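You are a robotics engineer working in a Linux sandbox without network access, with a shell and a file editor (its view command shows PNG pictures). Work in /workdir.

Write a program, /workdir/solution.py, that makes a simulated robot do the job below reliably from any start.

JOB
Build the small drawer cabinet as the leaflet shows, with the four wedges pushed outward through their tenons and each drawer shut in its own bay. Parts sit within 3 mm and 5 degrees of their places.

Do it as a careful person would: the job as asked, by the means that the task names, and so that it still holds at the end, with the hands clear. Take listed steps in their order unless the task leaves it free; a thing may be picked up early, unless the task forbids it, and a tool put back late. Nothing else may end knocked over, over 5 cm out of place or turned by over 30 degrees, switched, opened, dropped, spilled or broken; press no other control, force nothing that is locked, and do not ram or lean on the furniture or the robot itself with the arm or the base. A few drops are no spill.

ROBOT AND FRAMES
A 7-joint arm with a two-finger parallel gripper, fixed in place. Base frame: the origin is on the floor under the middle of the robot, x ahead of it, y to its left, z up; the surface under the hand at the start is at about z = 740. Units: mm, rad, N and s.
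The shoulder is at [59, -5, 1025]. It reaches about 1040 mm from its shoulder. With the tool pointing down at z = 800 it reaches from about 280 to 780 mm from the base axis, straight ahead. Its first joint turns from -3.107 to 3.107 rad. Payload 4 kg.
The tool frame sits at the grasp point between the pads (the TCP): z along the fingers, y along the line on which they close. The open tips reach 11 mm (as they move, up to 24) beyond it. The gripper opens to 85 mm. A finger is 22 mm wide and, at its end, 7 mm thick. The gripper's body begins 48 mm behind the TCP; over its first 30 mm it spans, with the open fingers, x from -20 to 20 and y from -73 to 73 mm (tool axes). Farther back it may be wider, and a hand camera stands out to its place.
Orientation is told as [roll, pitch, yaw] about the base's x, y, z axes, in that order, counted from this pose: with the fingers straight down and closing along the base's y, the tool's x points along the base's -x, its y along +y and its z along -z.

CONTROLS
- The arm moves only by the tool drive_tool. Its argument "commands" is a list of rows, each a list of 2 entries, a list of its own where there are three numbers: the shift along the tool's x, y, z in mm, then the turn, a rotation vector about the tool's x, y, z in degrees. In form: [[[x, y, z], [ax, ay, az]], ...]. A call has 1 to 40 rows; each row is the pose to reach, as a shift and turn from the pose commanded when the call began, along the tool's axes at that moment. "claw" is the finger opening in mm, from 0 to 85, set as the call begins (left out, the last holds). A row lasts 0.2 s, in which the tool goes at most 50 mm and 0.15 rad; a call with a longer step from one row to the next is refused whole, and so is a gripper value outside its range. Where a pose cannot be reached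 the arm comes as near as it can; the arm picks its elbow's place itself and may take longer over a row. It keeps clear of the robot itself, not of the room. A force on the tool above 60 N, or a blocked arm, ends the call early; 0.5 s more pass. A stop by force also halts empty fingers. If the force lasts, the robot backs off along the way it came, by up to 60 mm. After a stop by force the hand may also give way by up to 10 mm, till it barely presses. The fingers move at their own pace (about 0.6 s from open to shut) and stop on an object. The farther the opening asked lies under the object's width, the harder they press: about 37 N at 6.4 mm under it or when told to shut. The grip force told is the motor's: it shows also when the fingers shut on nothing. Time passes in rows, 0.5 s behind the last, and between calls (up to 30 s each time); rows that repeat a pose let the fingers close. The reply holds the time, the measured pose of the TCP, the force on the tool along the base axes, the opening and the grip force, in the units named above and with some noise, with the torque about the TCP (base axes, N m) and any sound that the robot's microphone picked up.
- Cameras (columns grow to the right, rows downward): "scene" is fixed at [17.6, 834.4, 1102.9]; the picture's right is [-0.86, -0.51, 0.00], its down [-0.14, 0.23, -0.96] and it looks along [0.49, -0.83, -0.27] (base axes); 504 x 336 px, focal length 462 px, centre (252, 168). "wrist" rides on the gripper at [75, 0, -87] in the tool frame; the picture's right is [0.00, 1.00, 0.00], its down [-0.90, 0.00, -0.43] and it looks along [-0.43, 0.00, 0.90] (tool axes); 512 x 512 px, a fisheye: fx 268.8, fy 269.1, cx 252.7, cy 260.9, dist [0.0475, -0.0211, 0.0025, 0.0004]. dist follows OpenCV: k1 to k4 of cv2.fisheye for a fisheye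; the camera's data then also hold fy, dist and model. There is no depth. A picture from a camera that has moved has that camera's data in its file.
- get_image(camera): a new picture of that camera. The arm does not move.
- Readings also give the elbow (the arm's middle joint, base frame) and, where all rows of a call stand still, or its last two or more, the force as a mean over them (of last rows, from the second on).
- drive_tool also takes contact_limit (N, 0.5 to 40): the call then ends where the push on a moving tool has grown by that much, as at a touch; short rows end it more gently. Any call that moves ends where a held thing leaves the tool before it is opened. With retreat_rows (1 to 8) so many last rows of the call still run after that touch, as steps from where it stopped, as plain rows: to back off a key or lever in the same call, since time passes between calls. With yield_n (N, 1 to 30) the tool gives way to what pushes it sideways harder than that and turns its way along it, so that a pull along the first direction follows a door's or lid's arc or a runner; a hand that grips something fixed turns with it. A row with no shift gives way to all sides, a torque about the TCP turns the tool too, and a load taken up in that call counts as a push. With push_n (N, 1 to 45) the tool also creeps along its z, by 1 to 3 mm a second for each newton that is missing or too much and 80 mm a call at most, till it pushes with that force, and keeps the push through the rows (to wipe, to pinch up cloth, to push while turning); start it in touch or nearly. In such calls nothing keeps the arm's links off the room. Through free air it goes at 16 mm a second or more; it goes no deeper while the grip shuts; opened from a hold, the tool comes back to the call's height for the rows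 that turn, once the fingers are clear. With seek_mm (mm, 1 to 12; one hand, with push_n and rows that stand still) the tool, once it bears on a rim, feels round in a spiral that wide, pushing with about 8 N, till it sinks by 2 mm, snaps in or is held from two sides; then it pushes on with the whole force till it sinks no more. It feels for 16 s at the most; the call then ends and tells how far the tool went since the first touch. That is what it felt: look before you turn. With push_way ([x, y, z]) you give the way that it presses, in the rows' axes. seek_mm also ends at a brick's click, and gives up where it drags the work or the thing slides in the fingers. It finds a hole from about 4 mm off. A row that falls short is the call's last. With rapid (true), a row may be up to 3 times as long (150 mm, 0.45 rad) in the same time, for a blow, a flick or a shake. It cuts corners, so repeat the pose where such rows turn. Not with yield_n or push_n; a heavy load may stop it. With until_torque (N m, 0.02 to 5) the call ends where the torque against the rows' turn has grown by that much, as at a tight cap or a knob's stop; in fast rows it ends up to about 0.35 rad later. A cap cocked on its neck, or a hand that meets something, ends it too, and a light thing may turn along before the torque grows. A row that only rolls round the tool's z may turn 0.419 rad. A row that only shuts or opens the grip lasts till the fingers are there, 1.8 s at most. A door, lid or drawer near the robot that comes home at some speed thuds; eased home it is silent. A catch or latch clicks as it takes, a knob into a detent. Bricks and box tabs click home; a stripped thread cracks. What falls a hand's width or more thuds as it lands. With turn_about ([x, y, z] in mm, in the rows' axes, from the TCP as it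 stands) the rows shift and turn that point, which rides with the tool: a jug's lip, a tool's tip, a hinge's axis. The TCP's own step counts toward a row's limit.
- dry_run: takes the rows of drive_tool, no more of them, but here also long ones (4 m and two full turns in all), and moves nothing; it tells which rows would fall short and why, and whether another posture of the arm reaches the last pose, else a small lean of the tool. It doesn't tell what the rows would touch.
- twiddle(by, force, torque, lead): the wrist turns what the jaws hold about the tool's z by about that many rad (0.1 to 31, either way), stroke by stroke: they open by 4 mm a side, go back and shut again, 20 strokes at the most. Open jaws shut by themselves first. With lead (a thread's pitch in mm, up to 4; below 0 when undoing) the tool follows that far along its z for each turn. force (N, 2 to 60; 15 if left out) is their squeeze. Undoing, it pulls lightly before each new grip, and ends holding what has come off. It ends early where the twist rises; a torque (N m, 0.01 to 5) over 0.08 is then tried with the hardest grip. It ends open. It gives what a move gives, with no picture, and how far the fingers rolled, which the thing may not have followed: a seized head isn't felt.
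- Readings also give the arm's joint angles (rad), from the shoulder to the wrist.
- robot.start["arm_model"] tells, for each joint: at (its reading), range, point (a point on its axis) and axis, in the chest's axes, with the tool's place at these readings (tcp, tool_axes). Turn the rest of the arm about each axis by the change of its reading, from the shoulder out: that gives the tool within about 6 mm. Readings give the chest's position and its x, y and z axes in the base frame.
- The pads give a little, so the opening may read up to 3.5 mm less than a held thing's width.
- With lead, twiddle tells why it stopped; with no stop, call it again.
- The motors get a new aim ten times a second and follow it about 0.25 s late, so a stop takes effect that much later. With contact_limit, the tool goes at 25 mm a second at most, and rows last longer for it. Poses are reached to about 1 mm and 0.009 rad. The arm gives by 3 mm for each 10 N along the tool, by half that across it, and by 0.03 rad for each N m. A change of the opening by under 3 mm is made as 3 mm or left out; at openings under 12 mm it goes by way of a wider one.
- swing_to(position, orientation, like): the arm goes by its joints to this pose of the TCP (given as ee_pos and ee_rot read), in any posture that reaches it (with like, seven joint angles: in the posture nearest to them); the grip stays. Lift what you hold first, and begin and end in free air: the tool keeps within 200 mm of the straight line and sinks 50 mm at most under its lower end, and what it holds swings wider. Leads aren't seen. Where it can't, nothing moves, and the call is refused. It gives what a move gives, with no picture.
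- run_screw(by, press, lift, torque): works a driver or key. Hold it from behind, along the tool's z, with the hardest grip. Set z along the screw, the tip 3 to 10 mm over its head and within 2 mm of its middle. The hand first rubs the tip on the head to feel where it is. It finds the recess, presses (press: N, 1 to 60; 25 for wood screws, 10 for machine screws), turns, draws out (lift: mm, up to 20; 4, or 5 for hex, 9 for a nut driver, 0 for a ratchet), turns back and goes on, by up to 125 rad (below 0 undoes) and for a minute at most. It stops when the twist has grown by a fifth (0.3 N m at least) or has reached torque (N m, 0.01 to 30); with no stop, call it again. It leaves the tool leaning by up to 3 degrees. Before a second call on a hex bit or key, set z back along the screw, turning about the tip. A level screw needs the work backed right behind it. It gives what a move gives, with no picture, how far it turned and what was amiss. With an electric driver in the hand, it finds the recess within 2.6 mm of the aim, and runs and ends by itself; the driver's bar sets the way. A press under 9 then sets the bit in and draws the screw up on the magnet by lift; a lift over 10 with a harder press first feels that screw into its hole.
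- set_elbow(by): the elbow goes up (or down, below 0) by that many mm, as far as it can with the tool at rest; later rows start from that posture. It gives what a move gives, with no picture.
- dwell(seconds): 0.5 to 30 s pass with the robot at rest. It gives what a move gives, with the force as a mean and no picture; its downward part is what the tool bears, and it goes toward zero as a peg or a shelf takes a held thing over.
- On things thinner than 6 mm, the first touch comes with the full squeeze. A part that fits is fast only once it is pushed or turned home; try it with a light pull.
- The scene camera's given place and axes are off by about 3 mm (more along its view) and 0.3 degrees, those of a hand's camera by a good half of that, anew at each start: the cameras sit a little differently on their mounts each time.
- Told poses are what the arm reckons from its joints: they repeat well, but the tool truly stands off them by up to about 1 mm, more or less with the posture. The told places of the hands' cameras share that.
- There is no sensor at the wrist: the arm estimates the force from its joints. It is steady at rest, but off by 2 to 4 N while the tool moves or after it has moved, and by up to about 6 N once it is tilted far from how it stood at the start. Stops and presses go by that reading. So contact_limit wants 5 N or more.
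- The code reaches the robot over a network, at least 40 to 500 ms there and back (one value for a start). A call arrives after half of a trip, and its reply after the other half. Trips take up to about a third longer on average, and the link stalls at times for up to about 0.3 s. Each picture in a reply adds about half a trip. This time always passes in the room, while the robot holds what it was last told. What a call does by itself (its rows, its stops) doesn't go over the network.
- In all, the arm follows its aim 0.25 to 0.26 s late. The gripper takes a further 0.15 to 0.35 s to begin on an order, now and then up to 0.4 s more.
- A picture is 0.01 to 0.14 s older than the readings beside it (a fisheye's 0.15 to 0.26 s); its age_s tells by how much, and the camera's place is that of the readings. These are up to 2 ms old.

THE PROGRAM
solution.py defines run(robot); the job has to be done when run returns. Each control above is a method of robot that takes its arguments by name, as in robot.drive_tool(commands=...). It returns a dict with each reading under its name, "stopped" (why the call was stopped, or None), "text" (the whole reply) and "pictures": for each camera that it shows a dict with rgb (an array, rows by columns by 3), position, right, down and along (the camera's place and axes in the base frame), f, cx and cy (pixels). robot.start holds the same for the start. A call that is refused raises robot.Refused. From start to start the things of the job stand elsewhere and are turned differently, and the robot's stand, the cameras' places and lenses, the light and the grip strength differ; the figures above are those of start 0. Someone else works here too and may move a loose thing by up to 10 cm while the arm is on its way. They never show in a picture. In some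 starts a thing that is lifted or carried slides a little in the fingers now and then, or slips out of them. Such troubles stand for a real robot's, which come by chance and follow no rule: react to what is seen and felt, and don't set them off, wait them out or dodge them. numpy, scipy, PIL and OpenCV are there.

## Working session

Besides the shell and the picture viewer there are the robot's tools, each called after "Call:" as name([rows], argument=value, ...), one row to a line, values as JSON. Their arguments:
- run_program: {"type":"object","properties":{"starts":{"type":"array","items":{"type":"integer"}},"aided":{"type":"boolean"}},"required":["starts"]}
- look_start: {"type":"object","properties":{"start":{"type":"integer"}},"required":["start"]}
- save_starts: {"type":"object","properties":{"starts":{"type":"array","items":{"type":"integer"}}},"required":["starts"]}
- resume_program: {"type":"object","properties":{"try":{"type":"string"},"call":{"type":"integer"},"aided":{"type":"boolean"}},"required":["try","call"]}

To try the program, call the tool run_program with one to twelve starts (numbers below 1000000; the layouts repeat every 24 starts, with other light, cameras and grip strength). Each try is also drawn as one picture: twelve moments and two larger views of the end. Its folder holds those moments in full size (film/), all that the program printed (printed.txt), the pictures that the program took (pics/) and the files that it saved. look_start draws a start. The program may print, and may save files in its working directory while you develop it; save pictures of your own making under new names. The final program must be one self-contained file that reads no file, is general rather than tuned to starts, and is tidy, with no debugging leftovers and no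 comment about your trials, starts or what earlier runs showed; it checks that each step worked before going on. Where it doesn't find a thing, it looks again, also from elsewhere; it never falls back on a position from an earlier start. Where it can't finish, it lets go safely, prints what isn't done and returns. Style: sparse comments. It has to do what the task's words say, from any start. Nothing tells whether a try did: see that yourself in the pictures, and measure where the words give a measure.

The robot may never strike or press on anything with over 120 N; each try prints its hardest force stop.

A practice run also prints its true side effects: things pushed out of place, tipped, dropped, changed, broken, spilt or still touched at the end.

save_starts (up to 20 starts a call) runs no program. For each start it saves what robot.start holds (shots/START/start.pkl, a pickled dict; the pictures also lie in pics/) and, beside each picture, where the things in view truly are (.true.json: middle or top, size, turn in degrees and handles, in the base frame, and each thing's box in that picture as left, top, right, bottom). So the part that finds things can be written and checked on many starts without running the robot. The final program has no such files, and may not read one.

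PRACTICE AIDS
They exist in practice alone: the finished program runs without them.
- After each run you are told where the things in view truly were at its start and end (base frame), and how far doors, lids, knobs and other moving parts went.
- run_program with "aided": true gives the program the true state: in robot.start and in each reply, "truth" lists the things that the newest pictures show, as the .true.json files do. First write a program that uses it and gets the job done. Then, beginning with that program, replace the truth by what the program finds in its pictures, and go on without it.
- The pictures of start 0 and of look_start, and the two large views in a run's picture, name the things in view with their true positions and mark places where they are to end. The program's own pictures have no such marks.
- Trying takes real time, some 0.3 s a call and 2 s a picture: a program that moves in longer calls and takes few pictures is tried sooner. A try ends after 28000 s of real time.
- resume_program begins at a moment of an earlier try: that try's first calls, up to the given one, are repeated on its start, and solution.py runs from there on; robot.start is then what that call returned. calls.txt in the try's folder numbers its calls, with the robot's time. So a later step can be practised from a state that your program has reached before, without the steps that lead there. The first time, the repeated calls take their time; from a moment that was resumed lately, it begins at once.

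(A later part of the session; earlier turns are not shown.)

Call:
run_program(starts=[0,1,2,3,4,5,6,7,8,9], aided=true)

```text
start 0: the program ran to its end; ended at 619 s after 284 calls; force stops 0; side effects: none; picture: runs/027_start0/film.png
truly, at the start (base frame, mm): cabinet plinth middle [522.0, -30.0, 752.0], turned -90.0 degrees; left cabinet side middle [574.0, 382.0, 850.0], turned -90.0 degrees; right cabinet side middle [574.0, 332.0, 850.0], turned -90.0 degrees; white back panel middle [647.0, -30.0, 822.0], turned -90.0 degrees; brown divider middle [574.0, 280.0, 775.0], turned -90.0 degrees; brown divider middle [574.0, 236.0, 775.0], turned -90.0 degrees; brown divider middle [574.0, 192.0, 775.0], turned -90.0 degrees; brown divider middle [574.0, 148.0, 775.0], turned -90.0 degrees; lipped shelf middle [433.0, -275.0, 751.0], turned 92.0 degrees; lipped shelf middle [548.0, -369.0, 751.0], turned 88.0 degrees; crested top board middle [662.0, -288.0, 769.0], turned -91.0 degrees; dark wedge middle [410.0, 36.0, 748.0], turned 96.0 degrees; dark wedge middle [725.0, 121.0, 748.0], turned -51.0 degrees; dark wedge middle [395.0, -30.0, 748.0], turned 23.0 degrees; dark wedge middle [600.0, -9.0, 748.0], turned -88.0 degrees; blue drawer middle [474.0, 407.0, 760.0], turned 176.0 degrees
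truly, at the end (base frame, mm): cabinet plinth middle [501.0, -55.0, 752.0], turned -50.0 degrees; left cabinet side middle [574.0, 382.0, 850.0], turned -90.0 degrees; right cabinet side middle [569.0, -135.0, 850.0], turned -50.0 degrees; white back panel middle [647.0, -30.0, 822.0], turned -90.0 degrees; brown divider middle [574.0, 280.0, 775.0], turned -90.0 degrees; brown divider middle [574.0, 236.0, 775.0], turned -90.0 degrees; brown divider middle [574.0, 192.0, 775.0], turned -90.0 degrees; brown divider middle [574.0, 148.0, 775.0], turned -90.0 degrees; lipped shelf middle [433.0, -275.0, 751.0], turned 92.0 degrees; lipped shelf middle [548.0, -369.0, 751.0], turned 88.0 degrees; crested top board middle [662.0, -288.0, 769.0], turned -91.0 degrees; dark wedge middle [725.0, 121.0, 748.0], turned -51.0 degrees; dark wedge middle [427.0, -445.0, 748.0], turned -61.0 degrees; dark wedge middle [579.0, 55.0, 748.0], turned -30.0 degrees; blue drawer middle [474.0, 407.0, 760.0], turned 176.0 degrees; red drawer middle [415.0, 269.0, 760.0], turned 77.0 degrees
Stopped: there is no way to move the wedge on. Not done: left side, back, bottom divider, bottom divider, lower shelf, lower divider, upper shelf, upper divider, top, wedge, wedge, wedge, wedge, blue drawer, red drawer, yellow drawer

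start 1: the program ran to its end; ended at 764 s after 366 calls; force stops 0; side effects: none; picture: runs/027_start1/film.png
truly, at the start (base frame, mm): cabinet plinth middle [546.0, 126.0, 752.0], turned -44.0 degrees; left cabinet side middle [277.0, 464.0, 850.0], turned -45.0 degrees; right cabinet side middle [312.0, 429.0, 850.0], turned -45.0 degrees; white back panel middle [620.0, 224.0, 822.0], turned -45.0 degrees; brown divider middle [349.0, 392.0, 775.0], turned -45.0 degrees; brown divider middle [380.0, 361.0, 775.0], turned -45.0 degrees; brown divider middle [411.0, 330.0, 775.0], turned -45.0 degrees; brown divider middle [443.0, 298.0, 775.0], turned -45.0 degrees; lipped shelf middle [685.0, -150.0, 751.0], turned -40.0 degrees; lipped shelf middle [736.0, -54.0, 751.0], turned -45.0 degrees; crested top board middle [833.0, 27.0, 769.0], turned -45.0 degrees; dark wedge middle [388.0, 212.0, 748.0], turned 125.0 degrees; dark wedge middle [443.0, 83.0, 748.0], turned -60.0 degrees; dark wedge middle [479.0, 14.0, 748.0], turned 48.0 degrees; dark wedge middle [560.0, -66.0, 748.0], turned -145.0 degrees; blue drawer middle [176.0, 436.0, 760.0], turned -134.0 degrees
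truly, at the end (base frame, mm): cabinet plinth middle [546.0, 126.0, 752.0], turned -44.0 degrees; left cabinet side middle [471.0, 199.0, 850.0], turned -44.0 degrees; right cabinet side middle [621.0, 53.0, 850.0], turned -44.0 degrees; white back panel middle [572.0, 153.0, 840.0], turned -44.0 degrees; brown divider middle [349.0, 392.0, 775.0], turned -45.0 degrees; brown divider middle [381.0, 360.0, 775.0], turned -45.0 degrees; brown divider middle [411.0, 330.0, 775.0], turned -45.0 degrees; brown divider middle [700.0, 508.0, 765.0], turned -57.0 degrees; lipped shelf middle [685.0, -150.0, 751.0], turned -40.0 degrees; lipped shelf middle [736.0, -54.0, 751.0], turned -45.0 degrees; crested top board middle [833.0, 27.0, 769.0], turned -45.0 degrees; dark wedge middle [388.0, 212.0, 748.0], turned 125.0 degrees; dark wedge middle [548.0, 343.0, 748.0], turned -15.0 degrees; dark wedge middle [479.0, 14.0, 748.0], turned 48.0 degrees; dark wedge middle [560.0, -66.0, 748.0], turned -145.0 degrees; blue drawer middle [176.0, 436.0, 760.0], turned -134.0 degrees
Stopped: the divider is nowhere to be seen. Not done: bottom divider, bottom divider, lower shelf, lower divider, upper shelf, upper divider, top, wedge, wedge, wedge, wedge, blue drawer, red drawer, yellow drawer

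start 2: the program ran to its end; ended at 454 s after 183 calls; force stops 0; side effects: none; picture: runs/027_start2/film.png
truly, at the start (base frame, mm): cabinet plinth middle [532.0, 277.0, 752.0], turned -45.0 degrees; left cabinet side middle [277.0, 605.0, 850.0], turned -45.0 degrees; right cabinet side middle [313.0, 570.0, 850.0], turned -45.0 degrees; white back panel middle [620.0, 366.0, 822.0], turned -45.0 degrees; brown divider middle [349.0, 533.0, 775.0], turned -45.0 degrees; brown divider middle [380.0, 502.0, 775.0], turned -45.0 degrees; brown divider middle [412.0, 471.0, 775.0], turned -45.0 degrees; brown divider middle [443.0, 440.0, 775.0], turned -45.0 degrees; lipped shelf middle [711.0, -64.0, 751.0], turned 127.0 degrees; lipped shelf middle [723.0, 97.0, 751.0], turned -45.0 degrees; crested top board middle [859.0, 125.0, 769.0], turned -45.0 degrees; dark wedge middle [575.0, 348.0, 748.0], turned 139.0 degrees; dark wedge middle [614.0, 67.0, 748.0], turned -20.0 degrees; dark wedge middle [428.0, 225.0, 748.0], turned -27.0 degrees; dark wedge middle [507.0, 120.0, 748.0], turned -35.0 degrees; blue drawer middle [166.0, 554.0, 760.0], turned -148.0 degrees
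truly, at the end (base frame, mm): cabinet plinth middle [532.0, 278.0, 752.0], turned -25.0 degrees; left cabinet side middle [431.0, 325.0, 851.0], turned -25.0 degrees; right cabinet side middle [627.0, 234.0, 850.0], turned -25.0 degrees; white back panel middle [547.0, 313.0, 840.0], turned -25.0 degrees; brown divider middle [349.0, 533.0, 775.0], turned -45.0 degrees; brown divider middle [496.0, 282.0, 785.0], turned -24.0 degrees; brown divider middle [562.0, 261.0, 781.0], turned -25.0 degrees; brown divider middle [443.0, 440.0, 775.0], turned -45.0 degrees; lipped shelf middle [711.0, -64.0, 751.0], turned 127.0 degrees; lipped shelf middle [723.0, 97.0, 751.0], turned -45.0 degrees; crested top board middle [859.0, 125.0, 769.0], turned -45.0 degrees; dark wedge middle [575.0, 348.0, 748.0], turned 139.0 degrees; dark wedge middle [614.0, 67.0, 748.0], turned -20.0 degrees; dark wedge middle [428.0, 225.0, 748.0], turned -27.0 degrees; dark wedge middle [507.0, 120.0, 748.0], turned -35.0 degrees; blue drawer middle [166.0, 554.0, 760.0], turned -148.0 degrees
Stopped: there is no way to move the divider on. Not done: bottom divider, lower shelf, lower divider, upper shelf, upper divider, top, wedge, wedge, wedge, wedge, blue drawer, red drawer, yellow drawer

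start 3: the program ran to its end; ended at 475 s after 198 calls; force stops 0; side effects: none; picture: runs/027_start3/film.png
truly, at the start (base frame, mm): cabinet plinth middle [583.0, 216.0, 752.0], turned -46.0 degrees; left cabinet side middle [312.0, 499.0, 850.0], turned -45.0 degrees; right cabinet side middle [348.0, 464.0, 850.0], turned -45.0 degrees; white back panel middle [655.0, 260.0, 822.0], turned -45.0 degrees; brown divider middle [385.0, 427.0, 775.0], turned -45.0 degrees; brown divider middle [416.0, 396.0, 775.0], turned -45.0 degrees; brown divider middle [447.0, 365.0, 775.0], turned -45.0 degrees; brown divider middle [478.0, 334.0, 775.0], turned -45.0 degrees; lipped shelf middle [758.0, -166.0, 751.0], turned 146.0 degrees; lipped shelf middle [794.0, -5.0, 751.0], turned -43.0 degrees; crested top board middle [917.0, 78.0, 769.0], turned -38.0 degrees; dark wedge middle [542.0, 83.0, 748.0], turned 149.0 degrees; dark wedge middle [473.0, 72.0, 748.0], turned -84.0 degrees; dark wedge middle [636.0, -69.0, 748.0], turned 147.0 degrees; blue drawer middle [204.0, 362.0, 760.0], turned 154.0 degrees; red drawer middle [301.0, 320.0, 760.0], turned -35.0 degrees
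truly, at the end (base frame, mm): cabinet plinth middle [604.0, 168.0, 752.0], turned -35.0 degrees; left cabinet side middle [518.0, 229.0, 850.0], turned -35.0 degrees; right cabinet side middle [690.0, 109.0, 850.0], turned -35.0 degrees; white back panel middle [626.0, 200.0, 840.0], turned -35.0 degrees; brown divider middle [385.0, 427.0, 775.0], turned -45.0 degrees; brown divider middle [416.0, 396.0, 775.0], turned -45.0 degrees; brown divider middle [620.0, 23.0, 765.0], turned 45.0 degrees; brown divider middle [631.0, 146.0, 781.0], turned 145.0 degrees; lipped shelf middle [758.0, -166.0, 751.0], turned 146.0 degrees; lipped shelf middle [794.0, -5.0, 751.0], turned -43.0 degrees; crested top board middle [917.0, 78.0, 769.0], turned -38.0 degrees; dark wedge middle [542.0, 83.0, 748.0], turned 149.0 degrees; dark wedge middle [473.0, 72.0, 748.0], turned -84.0 degrees; dark wedge middle [773.0, 278.0, 748.0], turned -38.0 degrees; dark wedge middle [636.0, -69.0, 748.0], turned 147.0 degrees; blue drawer middle [204.0, 362.0, 760.0], turned 154.0 degrees
Stopped: there is no way to move the divider on. Not done: bottom divider, lower shelf, lower divider, upper shelf, upper divider, top, wedge, wedge, wedge, wedge, blue drawer, red drawer, yellow drawer

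start 4: the program ran to its end; ended at 768 s after 360 calls; force stops 0; side effects: none; picture: runs/027_start4/film.png
truly, at the start (base frame, mm): cabinet plinth middle [614.0, 230.0, 752.0], turned 128.0 degrees; left cabinet side middle [383.0, 570.0, 850.0], turned -45.0 degrees; right cabinet side middle [419.0, 535.0, 850.0], turned -45.0 degrees; white back panel middle [726.0, 330.0, 822.0], turned -45.0 degrees; brown divider middle [455.0, 498.0, 775.0], turned -45.0 degrees; brown divider middle [486.0, 467.0, 775.0], turned -45.0 degrees; brown divider middle [518.0, 436.0, 775.0], turned -45.0 degrees; brown divider middle [549.0, 404.0, 775.0], turned -45.0 degrees; lipped shelf middle [756.0, -25.0, 751.0], turned -54.0 degrees; lipped shelf middle [849.0, 59.0, 751.0], turned -44.0 degrees; crested top board middle [939.0, 133.0, 769.0], turned -45.0 degrees; dark wedge middle [533.0, 161.0, 748.0], turned -62.0 degrees; dark wedge middle [735.0, 242.0, 748.0], turned 136.0 degrees; dark wedge middle [602.0, 81.0, 748.0], turned 160.0 degrees; blue drawer middle [282.0, 460.0, 760.0], turned -116.0 degrees; red drawer middle [360.0, 387.0, 760.0], turned 136.0 degrees
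truly, at the end (base frame, mm): cabinet plinth middle [582.0, 234.0, 752.0], turned -25.0 degrees; left cabinet side middle [487.0, 279.0, 850.0], turned -25.0 degrees; right cabinet side middle [677.0, 190.0, 850.0], turned -25.0 degrees; white back panel middle [726.0, 330.0, 822.0], turned -45.0 degrees; brown divider middle [455.0, 498.0, 775.0], turned -45.0 degrees; brown divider middle [486.0, 467.0, 775.0], turned -45.0 degrees; brown divider middle [518.0, 436.0, 775.0], turned -45.0 degrees; brown divider middle [549.0, 404.0, 775.0], turned -45.0 degrees; lipped shelf middle [756.0, -25.0, 751.0], turned -54.0 degrees; lipped shelf middle [849.0, 59.0, 751.0], turned -44.0 degrees; crested top board middle [939.0, 133.0, 769.0], turned -45.0 degrees; dark wedge middle [652.0, 58.0, 748.0], turned -135.0 degrees; dark wedge middle [583.0, 130.0, 745.0], turned -15.0 degrees; dark wedge middle [856.0, 372.0, 748.0], turned -142.0 degrees; dark wedge middle [602.0, 81.0, 748.0], turned 160.0 degrees; blue drawer middle [282.0, 460.0, 760.0], turned -116.0 degrees
Stopped: there is no way to move the wedge on. Not done: back, bottom divider, bottom divider, lower shelf, lower divider, upper shelf, upper divider, top, wedge, wedge, wedge, wedge, blue drawer, red drawer, yellow drawer

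start 5: the program ran to its end; ended at 1362 s after 578 calls; force stops 0; side effects: none; picture: runs/027_start5/film.png
truly, at the start (base frame, mm): cabinet plinth middle [583.0, 243.0, 752.0], turned -61.0 degrees; left cabinet side middle [313.0, 570.0, 850.0], turned -45.0 degrees; right cabinet side middle [348.0, 535.0, 850.0], turned -45.0 degrees; white back panel middle [655.0, 330.0, 822.0], turned -45.0 degrees; brown divider middle [385.0, 498.0, 775.0], turned -45.0 degrees; brown divider middle [416.0, 467.0, 775.0], turned -45.0 degrees; brown divider middle [447.0, 436.0, 775.0], turned -45.0 degrees; brown divider middle [478.0, 404.0, 775.0], turned -45.0 degrees; lipped shelf middle [703.0, -20.0, 751.0], turned -45.0 degrees; lipped shelf middle [769.0, 52.0, 751.0], turned -45.0 degrees; crested top board middle [899.0, 91.0, 769.0], turned -42.0 degrees; dark wedge middle [524.0, 44.0, 748.0], turned -38.0 degrees; dark wedge middle [502.0, 123.0, 748.0], turned -68.0 degrees; dark wedge middle [430.0, 218.0, 748.0], turned -113.0 degrees; blue drawer middle [191.0, 566.0, 760.0], turned 49.0 degrees; red drawer middle [256.0, 440.0, 760.0], turned -101.0 degrees
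truly, at the end (base frame, mm): cabinet plinth middle [584.0, 244.0, 752.0], turned -35.0 degrees; left cabinet side middle [497.0, 304.0, 851.0], turned -35.0 degrees; right cabinet side middle [671.0, 184.0, 851.0], turned -34.0 degrees; white back panel middle [605.0, 275.0, 840.0], turned -35.0 degrees; brown divider middle [380.0, 493.0, 782.0], turned -46.0 degrees; lipped shelf middle [581.0, 238.0, 873.0], turned -35.0 degrees; lipped shelf middle [580.0, 239.0, 818.0], turned -34.0 degrees; crested top board middle [899.0, 91.0, 769.0], turned -42.0 degrees; dark wedge middle [602.0, 114.0, 748.0], turned 165.0 degrees; dark wedge middle [524.0, 44.0, 748.0], turned -38.0 degrees; dark wedge middle [502.0, 122.0, 748.0], turned -68.0 degrees; dark wedge middle [430.0, 218.0, 748.0], turned -113.0 degrees; blue drawer middle [191.0, 566.0, 760.0], turned 49.0 degrees; red drawer middle [256.0, 440.0, 760.0], turned -101.0 degrees; yellow drawer middle [357.0, 336.0, 760.0], turned -156.0 degrees
Stopped: there is no way to move the divider on. Not done: upper divider, top, wedge, wedge, wedge, wedge, blue drawer, red drawer, yellow drawer

start 6: the program ran to its end; ended at 853 s after 405 calls; force stops 0; side effects: none; picture: runs/027_start6/film.png
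truly, at the start (base frame, mm): cabinet plinth middle [551.0, 256.0, 752.0], turned -38.0 degrees; left cabinet side middle [277.0, 605.0, 850.0], turned -45.0 degrees; right cabinet side middle [313.0, 570.0, 850.0], turned -45.0 degrees; white back panel middle [620.0, 366.0, 822.0], turned -45.0 degrees; brown divider middle [349.0, 533.0, 775.0], turned -45.0 degrees; brown divider middle [380.0, 502.0, 775.0], turned -45.0 degrees; brown divider middle [412.0, 471.0, 775.0], turned -45.0 degrees; brown divider middle [443.0, 440.0, 775.0], turned -45.0 degrees; lipped shelf middle [651.0, -1.0, 751.0], turned -47.0 degrees; lipped shelf middle [784.0, 36.0, 751.0], turned -33.0 degrees; crested top board middle [890.0, 128.0, 769.0], turned 135.0 degrees; dark wedge middle [569.0, 515.0, 748.0], turned 108.0 degrees; dark wedge middle [514.0, 121.0, 748.0], turned -58.0 degrees; dark wedge middle [435.0, 210.0, 748.0], turned 128.0 degrees; blue drawer middle [155.0, 532.0, 760.0], turned -87.0 degrees; red drawer middle [286.0, 425.0, 760.0], turned -40.0 degrees
truly, at the end (base frame, mm): cabinet plinth middle [551.0, 256.0, 752.0], turned -38.0 degrees; left cabinet side middle [468.0, 321.0, 851.0], turned -38.0 degrees; right cabinet side middle [634.0, 192.0, 851.0], turned -38.0 degrees; brown divider middle [549.0, 255.0, 891.0], turned -38.0 degrees; brown divider middle [550.0, 255.0, 836.0], turned -38.0 degrees; brown divider middle [522.0, 276.0, 781.0], turned -38.0 degrees; brown divider middle [577.0, 233.0, 781.0], turned -38.0 degrees; lipped shelf middle [548.0, 253.0, 818.0], turned -38.0 degrees; lipped shelf middle [548.0, 253.0, 873.0], turned -38.0 degrees; crested top board middle [551.0, 257.0, 945.0], turned 142.0 degrees; dark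 wedge middle [569.0, 515.0, 748.0], turned 108.0 degrees; dark wedge middle [643.0, 210.0, 936.0], turned -38.0 degrees; dark wedge middle [444.0, 216.0, 745.0], turned 144.0 degrees; dark wedge middle [670.0, 412.0, 748.0], turned -167.0 degrees; blue drawer middle [155.0, 532.0, 760.0], turned -87.0 degrees; red drawer middle [286.0, 425.0, 760.0], turned -40.0 degrees
Stopped: there is no way to move the wedge on. Not done: wedge, wedge, wedge, blue drawer, red drawer, yellow drawer

start 7: the program ran to its end; ended at 1091 s after 471 calls; force stops 0; side effects: none; picture: runs/027_start7/film.png
truly, at the start (base frame, mm): cabinet plinth middle [301.0, 314.0, 752.0], turned 141.0 degrees; left cabinet side middle [65.0, 676.0, 850.0], turned -45.0 degrees; right cabinet side middle [100.0, 641.0, 850.0], turned -45.0 degrees; white back panel middle [408.0, 436.0, 822.0], turned -45.0 degrees; brown divider middle [137.0, 604.0, 775.0], turned -45.0 degrees; brown divider middle [168.0, 573.0, 775.0], turned -45.0 degrees; brown divider middle [199.0, 542.0, 775.0], turned -45.0 degrees; brown divider middle [230.0, 511.0, 775.0], turned -45.0 degrees; lipped shelf middle [460.0, 72.0, 751.0], turned -46.0 degrees; lipped shelf middle [536.0, 162.0, 751.0], turned -49.0 degrees; crested top board middle [651.0, 246.0, 769.0], turned -53.0 degrees; dark wedge middle [141.0, 409.0, 748.0], turned -104.0 degrees; dark wedge middle [47.0, 404.0, 748.0], turned 132.0 degrees; dark wedge middle [200.0, 278.0, 748.0], turned -28.0 degrees; dark wedge middle [451.0, 293.0, 748.0], turned -34.0 degrees; blue drawer middle [-99.0, 601.0, 760.0], turned -110.0 degrees
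truly, at the end (base frame, mm): cabinet plinth middle [302.0, 302.0, 752.0], turned 141.0 degrees; left cabinet side middle [384.0, 235.0, 850.0], turned -39.0 degrees; right cabinet side middle [216.0, 373.0, 851.0], turned 141.0 degrees; white back panel middle [376.0, 586.0, 771.0], turned -25.0 degrees; brown divider middle [139.0, 600.0, 775.0], turned -45.0 degrees; brown divider middle [167.0, 572.0, 775.0], turned -44.0 degrees; brown divider middle [202.0, 538.0, 775.0], turned -45.0 degrees; brown divider middle [228.0, 510.0, 775.0], turned -45.0 degrees; lipped shelf middle [460.0, 72.0, 751.0], turned -46.0 degrees; lipped shelf middle [536.0, 162.0, 751.0], turned -49.0 degrees; crested top board middle [651.0, 246.0, 769.0], turned -53.0 degrees; dark wedge middle [47.0, 404.0, 748.0], turned 132.0 degrees; dark wedge middle [200.0, 278.0, 748.0], turned -28.0 degrees; dark wedge middle [529.0, 360.0, 748.0], turned 45.0 degrees; blue drawer middle [-28.0, 576.0, 760.0], turned -101.0 degrees; red drawer middle [367.0, 675.0, 760.0], turned 118.0 degrees
Stopped: the back is nowhere to be seen. Not done: back, bottom divider, bottom divider, lower shelf, lower divider, upper shelf, upper divider, top, wedge, wedge, wedge, wedge, blue drawer, red drawer, yellow drawer

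start 8: the program ran to its end; ended at 1603 s after 800 calls; force stops 0; side effects: kc drawer1 on the floor; picture: runs/027_start8/film.png
truly, at the start (base frame, mm): cabinet plinth middle [568.0, 248.0, 752.0], turned -47.0 degrees; left cabinet side middle [312.0, 570.0, 850.0], turned -45.0 degrees; right cabinet side middle [348.0, 535.0, 850.0], turned -45.0 degrees; white back panel middle [655.0, 330.0, 822.0], turned -45.0 degrees; brown divider middle [385.0, 498.0, 775.0], turned -45.0 degrees; brown divider middle [416.0, 467.0, 775.0], turned -45.0 degrees; brown divider middle [447.0, 436.0, 775.0], turned -45.0 degrees; brown divider middle [478.0, 405.0, 775.0], turned -45.0 degrees; lipped shelf middle [693.0, -12.0, 751.0], turned -49.0 degrees; lipped shelf middle [775.0, 62.0, 751.0], turned -41.0 degrees; crested top board middle [886.0, 170.0, 769.0], turned -62.0 degrees; dark wedge middle [423.0, 253.0, 748.0], turned -149.0 degrees; dark wedge middle [621.0, -47.0, 748.0], turned 115.0 degrees; dark wedge middle [541.0, 139.0, 748.0], turned 99.0 degrees; dark wedge middle [498.0, 93.0, 748.0], turned -53.0 degrees; blue drawer middle [169.0, 549.0, 760.0], turned -114.0 degrees
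truly, at the end (base frame, mm): cabinet plinth middle [587.0, 230.0, 752.0], turned -25.0 degrees; left cabinet side middle [492.0, 274.0, 851.0], turned -25.0 degrees; right cabinet side middle [683.0, 185.0, 851.0], turned -25.0 degrees; brown divider middle [586.0, 228.0, 891.0], turned 155.0 degrees; brown divider middle [586.0, 229.0, 836.0], turned -25.0 degrees; brown divider middle [618.0, 212.0, 781.0], turned -25.0 degrees; lipped shelf middle [585.0, 224.0, 873.0], turned -25.0 degrees; lipped shelf middle [585.0, 224.0, 818.0], turned -25.0 degrees; crested top board middle [588.0, 230.0, 945.0], turned -25.0 degrees; dark wedge middle [688.0, 204.0, 936.0], turned -25.0 degrees; dark wedge middle [672.0, 168.0, 936.0], turned -25.0 degrees; dark wedge middle [486.0, 255.0, 936.0], turned 155.0 degrees; dark wedge middle [503.0, 292.0, 936.0], turned 155.0 degrees; blue drawer middle [520.0, 248.0, 784.0], turned -25.0 degrees; red drawer middle [427.0, -268.0, 20.0], turned 114.0 degrees; yellow drawer middle [366.0, 313.0, 760.0], turned -52.0 degrees
Stopped: the red drawer is nowhere to be seen. Not done: red drawer, yellow drawer

start 9: the program ran to its end; ended at 462 s after 214 calls; force stops 0; side effects: none; picture: runs/027_start9/film.png
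truly, at the start (base frame, mm): cabinet plinth middle [506.0, 314.0, 752.0], turned -44.0 degrees; left cabinet side middle [242.0, 641.0, 850.0], turned -45.0 degrees; right cabinet side middle [277.0, 605.0, 850.0], turned -45.0 degrees; white back panel middle [585.0, 401.0, 822.0], turned -45.0 degrees; brown divider middle [314.0, 569.0, 775.0], turned -45.0 degrees; brown divider middle [345.0, 537.0, 775.0], turned -45.0 degrees; brown divider middle [376.0, 506.0, 775.0], turned -45.0 degrees; brown divider middle [407.0, 475.0, 775.0], turned -45.0 degrees; lipped shelf middle [626.0, 35.0, 751.0], turned -34.0 degrees; lipped shelf middle [714.0, 130.0, 751.0], turned -40.0 degrees; crested top board middle [776.0, 244.0, 769.0], turned -46.0 degrees; dark wedge middle [171.0, 523.0, 748.0], turned -133.0 degrees; dark wedge middle [480.0, 189.0, 748.0], turned 85.0 degrees; dark wedge middle [203.0, 430.0, 748.0], turned 81.0 degrees; dark wedge middle [420.0, 269.0, 748.0], turned 100.0 degrees; blue drawer middle [405.0, 692.0, 760.0], turned 4.0 degrees
truly, at the end (base frame, mm): cabinet plinth middle [479.0, 286.0, 752.0], turned -5.0 degrees; left cabinet side middle [368.0, 295.0, 851.0], turned -5.0 degrees; right cabinet side middle [583.0, 276.0, 850.0], turned -5.0 degrees; white back panel middle [481.0, 323.0, 840.0], turned -5.0 degrees; brown divider middle [314.0, 569.0, 775.0], turned -45.0 degrees; brown divider middle [345.0, 537.0, 775.0], turned -45.0 degrees; brown divider middle [375.0, 505.0, 775.0], turned -45.0 degrees; brown divider middle [513.0, 280.0, 781.0], turned -5.0 degrees; lipped shelf middle [626.0, 35.0, 751.0], turned -34.0 degrees; lipped shelf middle [714.0, 130.0, 751.0], turned -40.0 degrees; crested top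 board middle [776.0, 244.0, 769.0], turned -46.0 degrees; dark wedge middle [171.0, 523.0, 748.0], turned -133.0 degrees; dark wedge middle [480.0, 189.0, 748.0], turned 85.0 degrees; dark wedge middle [203.0, 430.0, 748.0], turned 81.0 degrees; dark wedge middle [318.0, 430.0, 748.0], turned 135.0 degrees; blue drawer middle [405.0, 692.0, 760.0], turned 4.0 degrees
Stopped: there is no way to move the divider on. Not done: bottom divider, lower shelf, lower divider, upper shelf, upper divider, top, wedge, wedge, wedge, wedge, blue drawer, red drawer, yellow drawer
```

```bash
cd /workdir; for s in 0 1 2 3 4 5 6 7 8 9; do echo "== $s"; grep -E 'DROP|TROUBLE|FAILED|examine' runs/027_start$s/notes.txt | grep -v "stopped on its way\|slipped out" | sed -E "s/\['.*//; s/\.0([],])/\1/g; s/ +/ /g; s/\), \(.*\)\]/)]/" | awk '{k=$0; sub(/^\[[0-9 ]*\] /,"",k); if(k!=p) print; p=k}' | cut -c1-130 | head -24; done
```

```text
== 0
[52 120] DROP wedge [ 431. -174. 820.] gap 0.0
[81 170] examine [(0.54, 0.78, -0.2, [578, -12, 769, 167, -78, 13])] err [-14.4 -3. 18.9] -169 tilt 0
[84 191] examine [(0.5, 0.43, 0.9, [575, 128, 766, 10, 35, -91])] true?
[86 203] examine [(0.84, 0.69, 0.9, [450, -143, 769, 36, 90, 0])] true?
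[119 280] TROUBLE the wedge has moved 
[146 321] examine [(0.9, 0.76, 0.5, [445, -181, 748, -1, -4, -39])] err [ 0.8 0. -1.2] 0 tilt 0
[148 329] examine [(0.83, 0.68, 0.4, [445, -181, 748, -1, -5, -39])] err [ 0.7 -0. -1.2] 0 tilt 0
[151 348] examine [(0.73, 0.62, 0.3, [444, -180, 762, -172, -0, 141])] err [-0.4 0.1 -3.4] -180 tilt 0
[210 462] examine [] []
[268 573] examine [(0.83, 0.77, 0.7, [625, -66, 771, -139, 75, -141])] true?
[268 573] TROUBLE there is no way to move the wedge on 
[283 609] FAILED there is no way to move the wedge on
== 1
[35 76] DROP wedge [436. 105. 837.] gap 0.0
[63 109] examine [(0.92, 0.74, 0.6, [449, 83, 753, -172, -1, 31])] err [-0. 1.2 -3. ] -179 tilt 0
[65 118] examine [(0.75, 0.56, 0.5, [447, 83, 738, -2, -1, -150])] err [-0.5 -0.4 -1.7] 0 tilt 0
[71 140] TROUBLE something has been moved 
[166 342] DROP divider [ 464. 319. 1033.] gap 0.0
[221 463] examine [(0.51, 0.41, 0.6, [406, 309, 797, 90, -7, 135])] err [12.8 -4.2 21.9] 180 tilt 0
[223 474] examine [(0.44, 0.66, -0.6, [304, 460, 772, 9, 88, -36])] true?
[249 530] examine [(0.84, 0.77, 0.9, [394, 388, 809, 95, -6, -45])] true?
[257 555] TROUBLE the divider could not be gripped 
[285 594] examine [(0.55, 0.5, 0.3, [446, 308, 749, 0, 12, -45])] true?
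[293 624] TROUBLE the divider could not be gripped 
[365 756] examine [] []
[365 756] FAILED the divider is nowhere to be seen
== 2
[134 313] DROP divider [483. 256. 875.] gap 0.0
[162 358] examine [(0.59, 0.53, 0.4, [415, 464, 750, 0, 3, -45])] true?
[164 369] examine [(0.47, 0.47, 0.2, [391, 503, 730, 14, 44, -39])] true?
[166 388] examine [(0.68, 0.75, 0, [431, 471, 720, 0, -30, -45])] true?
[168 403] TROUBLE there is no way to move the divider on 
[182 440] FAILED there is no way to move the divider on
== 3
[145 352] TROUBLE the bottom divider hangs too low in the fingers 
[182 433] examine [(0.6, 0.61, 0.4, [672, 55, 803, 79, 8, 86])] true?
[185 443] TROUBLE there is no way to move the divider on 
[197 467] FAILED there is no way to move the divider on
== 4
[57 114] examine [(1.14, 0.96, 0.8, [613, 231, 739, 0, 0, 129])] err [ 0.5 0.7 -0.6] 1 tilt 0
[88 198] DROP wedge [600. 356. 807.] gap 0.0
[117 234] examine [(1.13, 0.85, 0.9, [602, 361, 739, -1, 0, 75])] err [ 0.3 1. -1.3] 0 tilt 0
[119 244] examine [(1.16, 0.85, 0.9, [602, 361, 739, -1, 0, 75])] err [ 0.4 1. -1.3] 0 tilt 0
[121 256] examine [(1.11, 0.81, 0.9, [602, 361, 751, -172, -0, -105])] err [ 0.8 0.9 -4.8] -180 tilt 0
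[197 417] examine [(1.13, 0.85, 0.9, [603, 114, 739, -1, -2, 75])] err [ 0.5 0.8 -1.4] 0 tilt 0
[200 427] examine [(1.14, 0.82, 0.9, [603, 114, 739, -2, -2, 75])] err [ 0.6 0.8 -1.4] 0 tilt 0
[204 449] examine [(1.09, 0.78, 0.9, [603, 114, 751, -172, 0, -105])] err [ 1.7 0.3 -4.5] -180 tilt 0
[262 556] examine [(0.05, 0.3, -0.3, [639, -14, 748, -172, 1, -133])] true?
[280 591] examine [(0.94, 0.76, 0.6, [567, 106, 746, 85, 89, -179])] err [0.5 0.1 0.8] 85 tilt 90
[295 629] TROUBLE something is in the way of the back 
[322 670] examine [(0.12, 0.28, -0.3, [631, -5, 750, -172, 27, 44])] true?
[338 698] examine [(0.96, 0.79, 0.7, [583, 127, 745, -96, -90, 0])] err [1.1 4.8 0. ] 0 tilt 90
[340 707] examine [(0.94, 0.73, 0.7, [584, 127, 745, -96, -90, 0])] err [1.4 4.8 0. ] 0 tilt 90
[342 722] examine [(0.72, 0.8, 0.7, [513, 360, 775, -40, -59, -89])] true?
[346 737] TROUBLE there is no way to move the wedge on 
[359 759] FAILED there is no way to move the wedge on
== 5
[112 287] DROP wedge [587. 78. 868.] gap 0.0
[140 328] examine [(1.04, 0.76, 0.9, [478, 205, 745, -69, -90, 0])] err [ 0.2 -0.2 0. ] -7 tilt 90
[142 339] examine [(1.01, 0.71, 0.9, [478, 205, 745, -69, -90, 0])] err [ 0.2 -0.1 0. ] -7 tilt 90
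[144 353] examine [(1.02, 0.71, 0.9, [478, 205, 745, -69, -90, 0])] err [ 0.2 -0.1 0. ] -7 tilt 90
[185 445] examine [(0.99, 0.75, 0.8, [568, 119, 744, 73, -89, 3])] err [ 0.5 0.3 -0.8] -73 tilt 90
[187 455] examine [(0.93, 0.76, 0.4, [568, 119, 744, 62, -89, 14])] err [ 0.5 0.2 -0.8] -62 tilt 90
[207 521] TROUBLE something has been moved 
[234 558] examine [(1.06, 0.78, 0.9, [584, 95, 739, -1, 1, 135])] err [ 0.9 -0.5 -0.9] 0 tilt 0
[236 568] examine [(0.98, 0.7, 0.8, [584, 94, 739, -1, 2, 135])] err [ 0.7 -0.5 -1.2] 0 tilt 0
[239 589] examine [(1.01, 0.77, 0.8, [583, 94, 753, -172, 0, -45])] err [ 0.3 -0.2 -2.6] -180 tilt 0
[267 665] DROP divider [588. 191. 824.] gap 9.4
[272 677] TROUBLE (early) 15.833083074029446
[306 730] examine [(0.65, 0.52, 0.9, [489, 398, 770, 77, 73, 142])] err [ 17. 9.7 -10.4] -173 tilt 13
[333 779] examine [(1.03, 0.78, 0.9, [602, 115, 738, -0, -3, 76])] err [-0.3 0.1 -1.6] 1 tilt 0
[336 790] examine [(1.01, 0.7, 0.9, [602, 114, 751, -172, -0, -105])] err [ 1. -0.8 -4.6] 180 tilt 0
[338 802] examine [(1.04, 0.72, 0.9, [602, 113, 740, 0, 0, 75])] err [-0.2 -0.9 0. ] 0 tilt 0
[355 859] TROUBLE the divider has moved 
[381 901] examine [(0.46, 0.35, 0.6, [479, 410, 750, 0, 0, -49])] err [-0.9 -1.9 -7.5] -4 tilt 16
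[383 913] examine [(0.42, 0.43, 0.1, [485, 418, 742, 9, 7, -44])] err [ 4.6 1.3 -16.1] 1 tilt 16
[400 953] examine [(0.52, 0.42, 0.5, [479, 409, 750, 0, 0, -51])] err [-0.9 -3. -7.5] -6 tilt 16
[402 966] examine [(0.46, 0.46, 0.1, [493, 413, 748, 12, -8, -45])] err [ 7.4 -0.5 -10.6] -0 tilt 16
[404 986] examine [(0.49, 0.53, -0, [477, 412, 744, 12, 5, -42])] err [ -4.5 -4.8 -14.5] 3 tilt 16
[535 1275] DROP divider [384. 498. 854.] gap 0.0
[563 1320] examine [(0.67, 0.52, 0.8, [376, 513, 723, 5, 13, -42])] true?
== 6
[100 217] DROP divider [423. 421. 828.] gap 0.0
[129 268] examine [(0.45, 0.34, 0.6, [350, 583, 797, 90, -43, -45])] true?
[145 305] examine [(0.8, 0.78, 0.3, [441, 444, 748, -0, 4, -45])] err [-1.6 1.5 -2.9] 0 tilt 0
[299 613] examine [(1.07, 0.87, 0.9, [888, 127, 738, 0, -0, -46])] err [-0.1 0.2 -1.5] -180 tilt 0
[301 626] examine [(1.07, 0.86, 0.9, [888, 127, 739, -0, 0, 134])] err [-0.1 0. -1.3] 0 tilt 0
[362 778] DROP wedge [449. 192. 825.] gap 0.0
[390 819] examine [(0.62, 0.81, 0.3, [462, 352, 766, 173, -32, 147])] true?
[392 829] TROUBLE there is no way to move the wedge on 
[404 846] FAILED there is no way to move the wedge on
== 7
[42 80] TROUBLE (gone) wedge
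[66 116] examine [(0.87, 0.63, 0.7, [200, 278, 740, 0, 0, -118])] err [-0.4 -0.5 0. ] 0 tilt 0
[105 207] TROUBLE something has been moved 
[119 242] DROP left side [ 241. 555. 1014.] gap 0.0
[147 281] examine [(0.43, 0.22, 0.8, [232, 355, 770, 141, -90, 0])] true?
[164 328] examine [(0.93, 0.73, 0.9, [252, 623, 756, -80, -75, 45])] err [-2.2 0.2 -2.3] -0 tilt 87
[207 432] examine [(0.9, 0.74, 0.8, [379, 579, 745, -71, 90, -116])] err [-0.3 -0.9 -1.2] 135 tilt 90
[211 458] examine [(0.92, 0.74, 0.8, [379, 580, 745, -36, 90, -82])] err [-0.3 -0.7 -1.2] 169 tilt 90
[213 478] examine [(0.95, 0.77, 0.8, [379, 579, 745, -69, 90, -114])] err [-0.2 -0.9 -1.3] 137 tilt 90
[252 593] TROUBLE the back has turned in the fingers 
[285 650] examine [(0.47, 0.59, -0.4, [402, 441, 745, -1, -0, -45])] err [-0.8 -0.3 -1.9] 0 tilt 2
[333 768] TROUBLE the back has turned in the fingers 
[366 826] examine [(0.57, 0.62, -0.1, [400, 444, 745, -2, -0, -45])] err [-0.5 -0.1 -1.9] -0 tilt 2
[415 956] TROUBLE the back does not go in 
[468 1051] examine [(0.45, 0.32, 0.6, [268, 270, 749, -3, -1, 138])] true?
[469 1055] FAILED the back is nowhere to be seen
== 8
[185 384] DROP divider [ 434. 441. 1023.] gap 0.0
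[213 419] examine [(0.8, 0.67, 0.9, [443, 435, 769, -5, 79, 132])] err [ -9.1 9.2 -15.3] 174 tilt 0
[217 435] TROUBLE the divider has moved 
[225 456] TROUBLE the divider could not be gripped 
[251 487] examine [(0.82, 0.75, 0.5, [434, 436, 763, 0, 0, -46])] err [ 0.9 -0.5 -1.5] -0 tilt 0
[304 598] DROP divider [584. 221. 936.] gap 8.8
[310 605] TROUBLE the upper divider hangs too low in the fingers 
[343 654] examine [] []
[360 678] examine [(0.74, 0.85, -0.2, [612, 53, 739, 1, -1, -45])] err [-0.4 -1.1 -1.8] 180 tilt 0
[490 915] DROP wedge [617. 60. 813.] gap 0.0
[518 953] examine [(1.04, 0.76, 0.9, [600, 84, 752, -172, -0, -123])] err [ 1.8 -1.6 -4.3] -180 tilt 0
[521 964] examine [(1.01, 0.7, 0.9, [600, 84, 751, -172, -0, -123])] err [ 1.7 -1.5 -4.5] -180 tilt 0
[523 972] examine [(0.94, 0.61, 0.9, [600, 85, 740, 0, 0, 57])] err [ 0.5 -0.4 0. ] -0 tilt 0
[588 1117] DROP red drawer [262. 447. 947.] gap 0.0
[616 1153] examine [(0.86, 0.66, 0.9, [244, 443, 780, 180, 0, -75])] 
[618 1166] examine [(0.88, 0.68, 0.9, [245, 443, 780, 180, 0, 105])] 
[634 1248] TROUBLE (early) 14.61372270407162
[642 1266] TROUBLE something lies where the red drawer was to go 
[670 1301] examine [(0.91, 0.73, 0.9, [245, 443, 780, 180, 0, -74])] 
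[679 1349] TROUBLE the arm finds no way 
[714 1412] examine [(0.59, 0.68, 0.3, [490, 331, 805, -88, -46, -34])] 
[718 1434] TROUBLE the red drawer has moved 
[764 1518] examine [(0.2, 0.53, -0.8, [562, 251, 737, -28, 58, -40])] 
[790 1570] examine [(0.17, 0.52, -0.9, [577, 252, 730, -7, 22, -30])] 
== 9
[146 318] DROP divider [438. 248. 830.] gap 9.1
[150 331] TROUBLE (early) 21.68003424387632
[185 381] examine [(0.62, 0.55, 0.6, [392, 507, 765, 2, 78, -43])] true?
[188 396] examine [(0.58, 0.63, 0.4, [318, 565, 760, -2, 6, -43])] err [ 6.7 -5.6 9.7] 2 tilt 0
[200 430] TROUBLE there is no way to move the divider on 
[213 453] FAILED there is no way to move the divider on
```

```bash
cd /workdir && wc -l src/* && cat mk.sh dr.sh rs.sh nt.sh build.py && ls runs | tail -15
```

```text
   378 src/a_geom.py
   205 src/b_see.py
   201 src/c_find.py
   311 src/d_arm.py
   374 src/e_plan.py
   457 src/f_hand.py
   395 src/g_job.py
  2321 total
#!/bin/bash
cd /workdir && python3 build.py dbg && sed -i "s/^LIMIT = 99/LIMIT = ${1:-99}/" solution.py
#!/bin/bash
# dr.sh "dict": build with forced drops
cd /workdir && ./mk.sh ${2:-99} && echo "DROP = $1" >> solution.py
#!/bin/bash
# rs.sh run stage [limit]: build a solution that resumes from a saved state
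cd /workdir && ./mk.sh ${3:-99} && python3 - <<P
import base64
open('solution.py','a').write("import base64\nSTATE = pickle.loads(base64.b64decode(%r))\n" % base64.b64encode(open('runs/$1/state_%02d.pkl' % $2,'rb').read()))
P
grep "CHECKPOINT $2 " runs/$1/notes.txt
#!/bin/bash
# nt.sh run from to
awk -v a=${2:-0} -v b=${3:-9999} '{n=substr($1,2)+0} /^\[/{on=(n>=a&&n<=b)} on' /workdir/runs/$1/notes.txt | sed -E 's/ +/ /g; s/\[ /[/g; s/ \]/]/g; s/stopped in row ([0-9]+): the force on the tool changed by as much as was asked; the commanded pose now lies on the row.s line, as far along as the tool got/touch row \1/; s/([0-9])\. /\1 /g; s/ tilt / t/g' | grep -v '^ *~\|^ *File\|^ *\^' | cut -c1-${W:-220}
import sys,glob,re
mode=sys.argv[1]; extra=sys.argv[2:]
s=''.join(open(f).read() for f in sorted(glob.glob('/workdir/src/*.py')))
for f in extra: s+=open(f).read()
if mode=='final': s=''.join(l for l in s.splitlines(True) if not l.rstrip().endswith('# dbg'))
else: s+=open('/workdir/debug.py').read()
compile(s,'solution.py','exec'); open('/workdir/solution.py','w').write(s); print(len(s.splitlines()),'lines')
025_start6
025_start7
025_start8
025_start9
026_start4
027_start0
027_start1
027_start2
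027_start3
027_start4
027_start5
027_start6
027_start7
027_start8
027_start9
```

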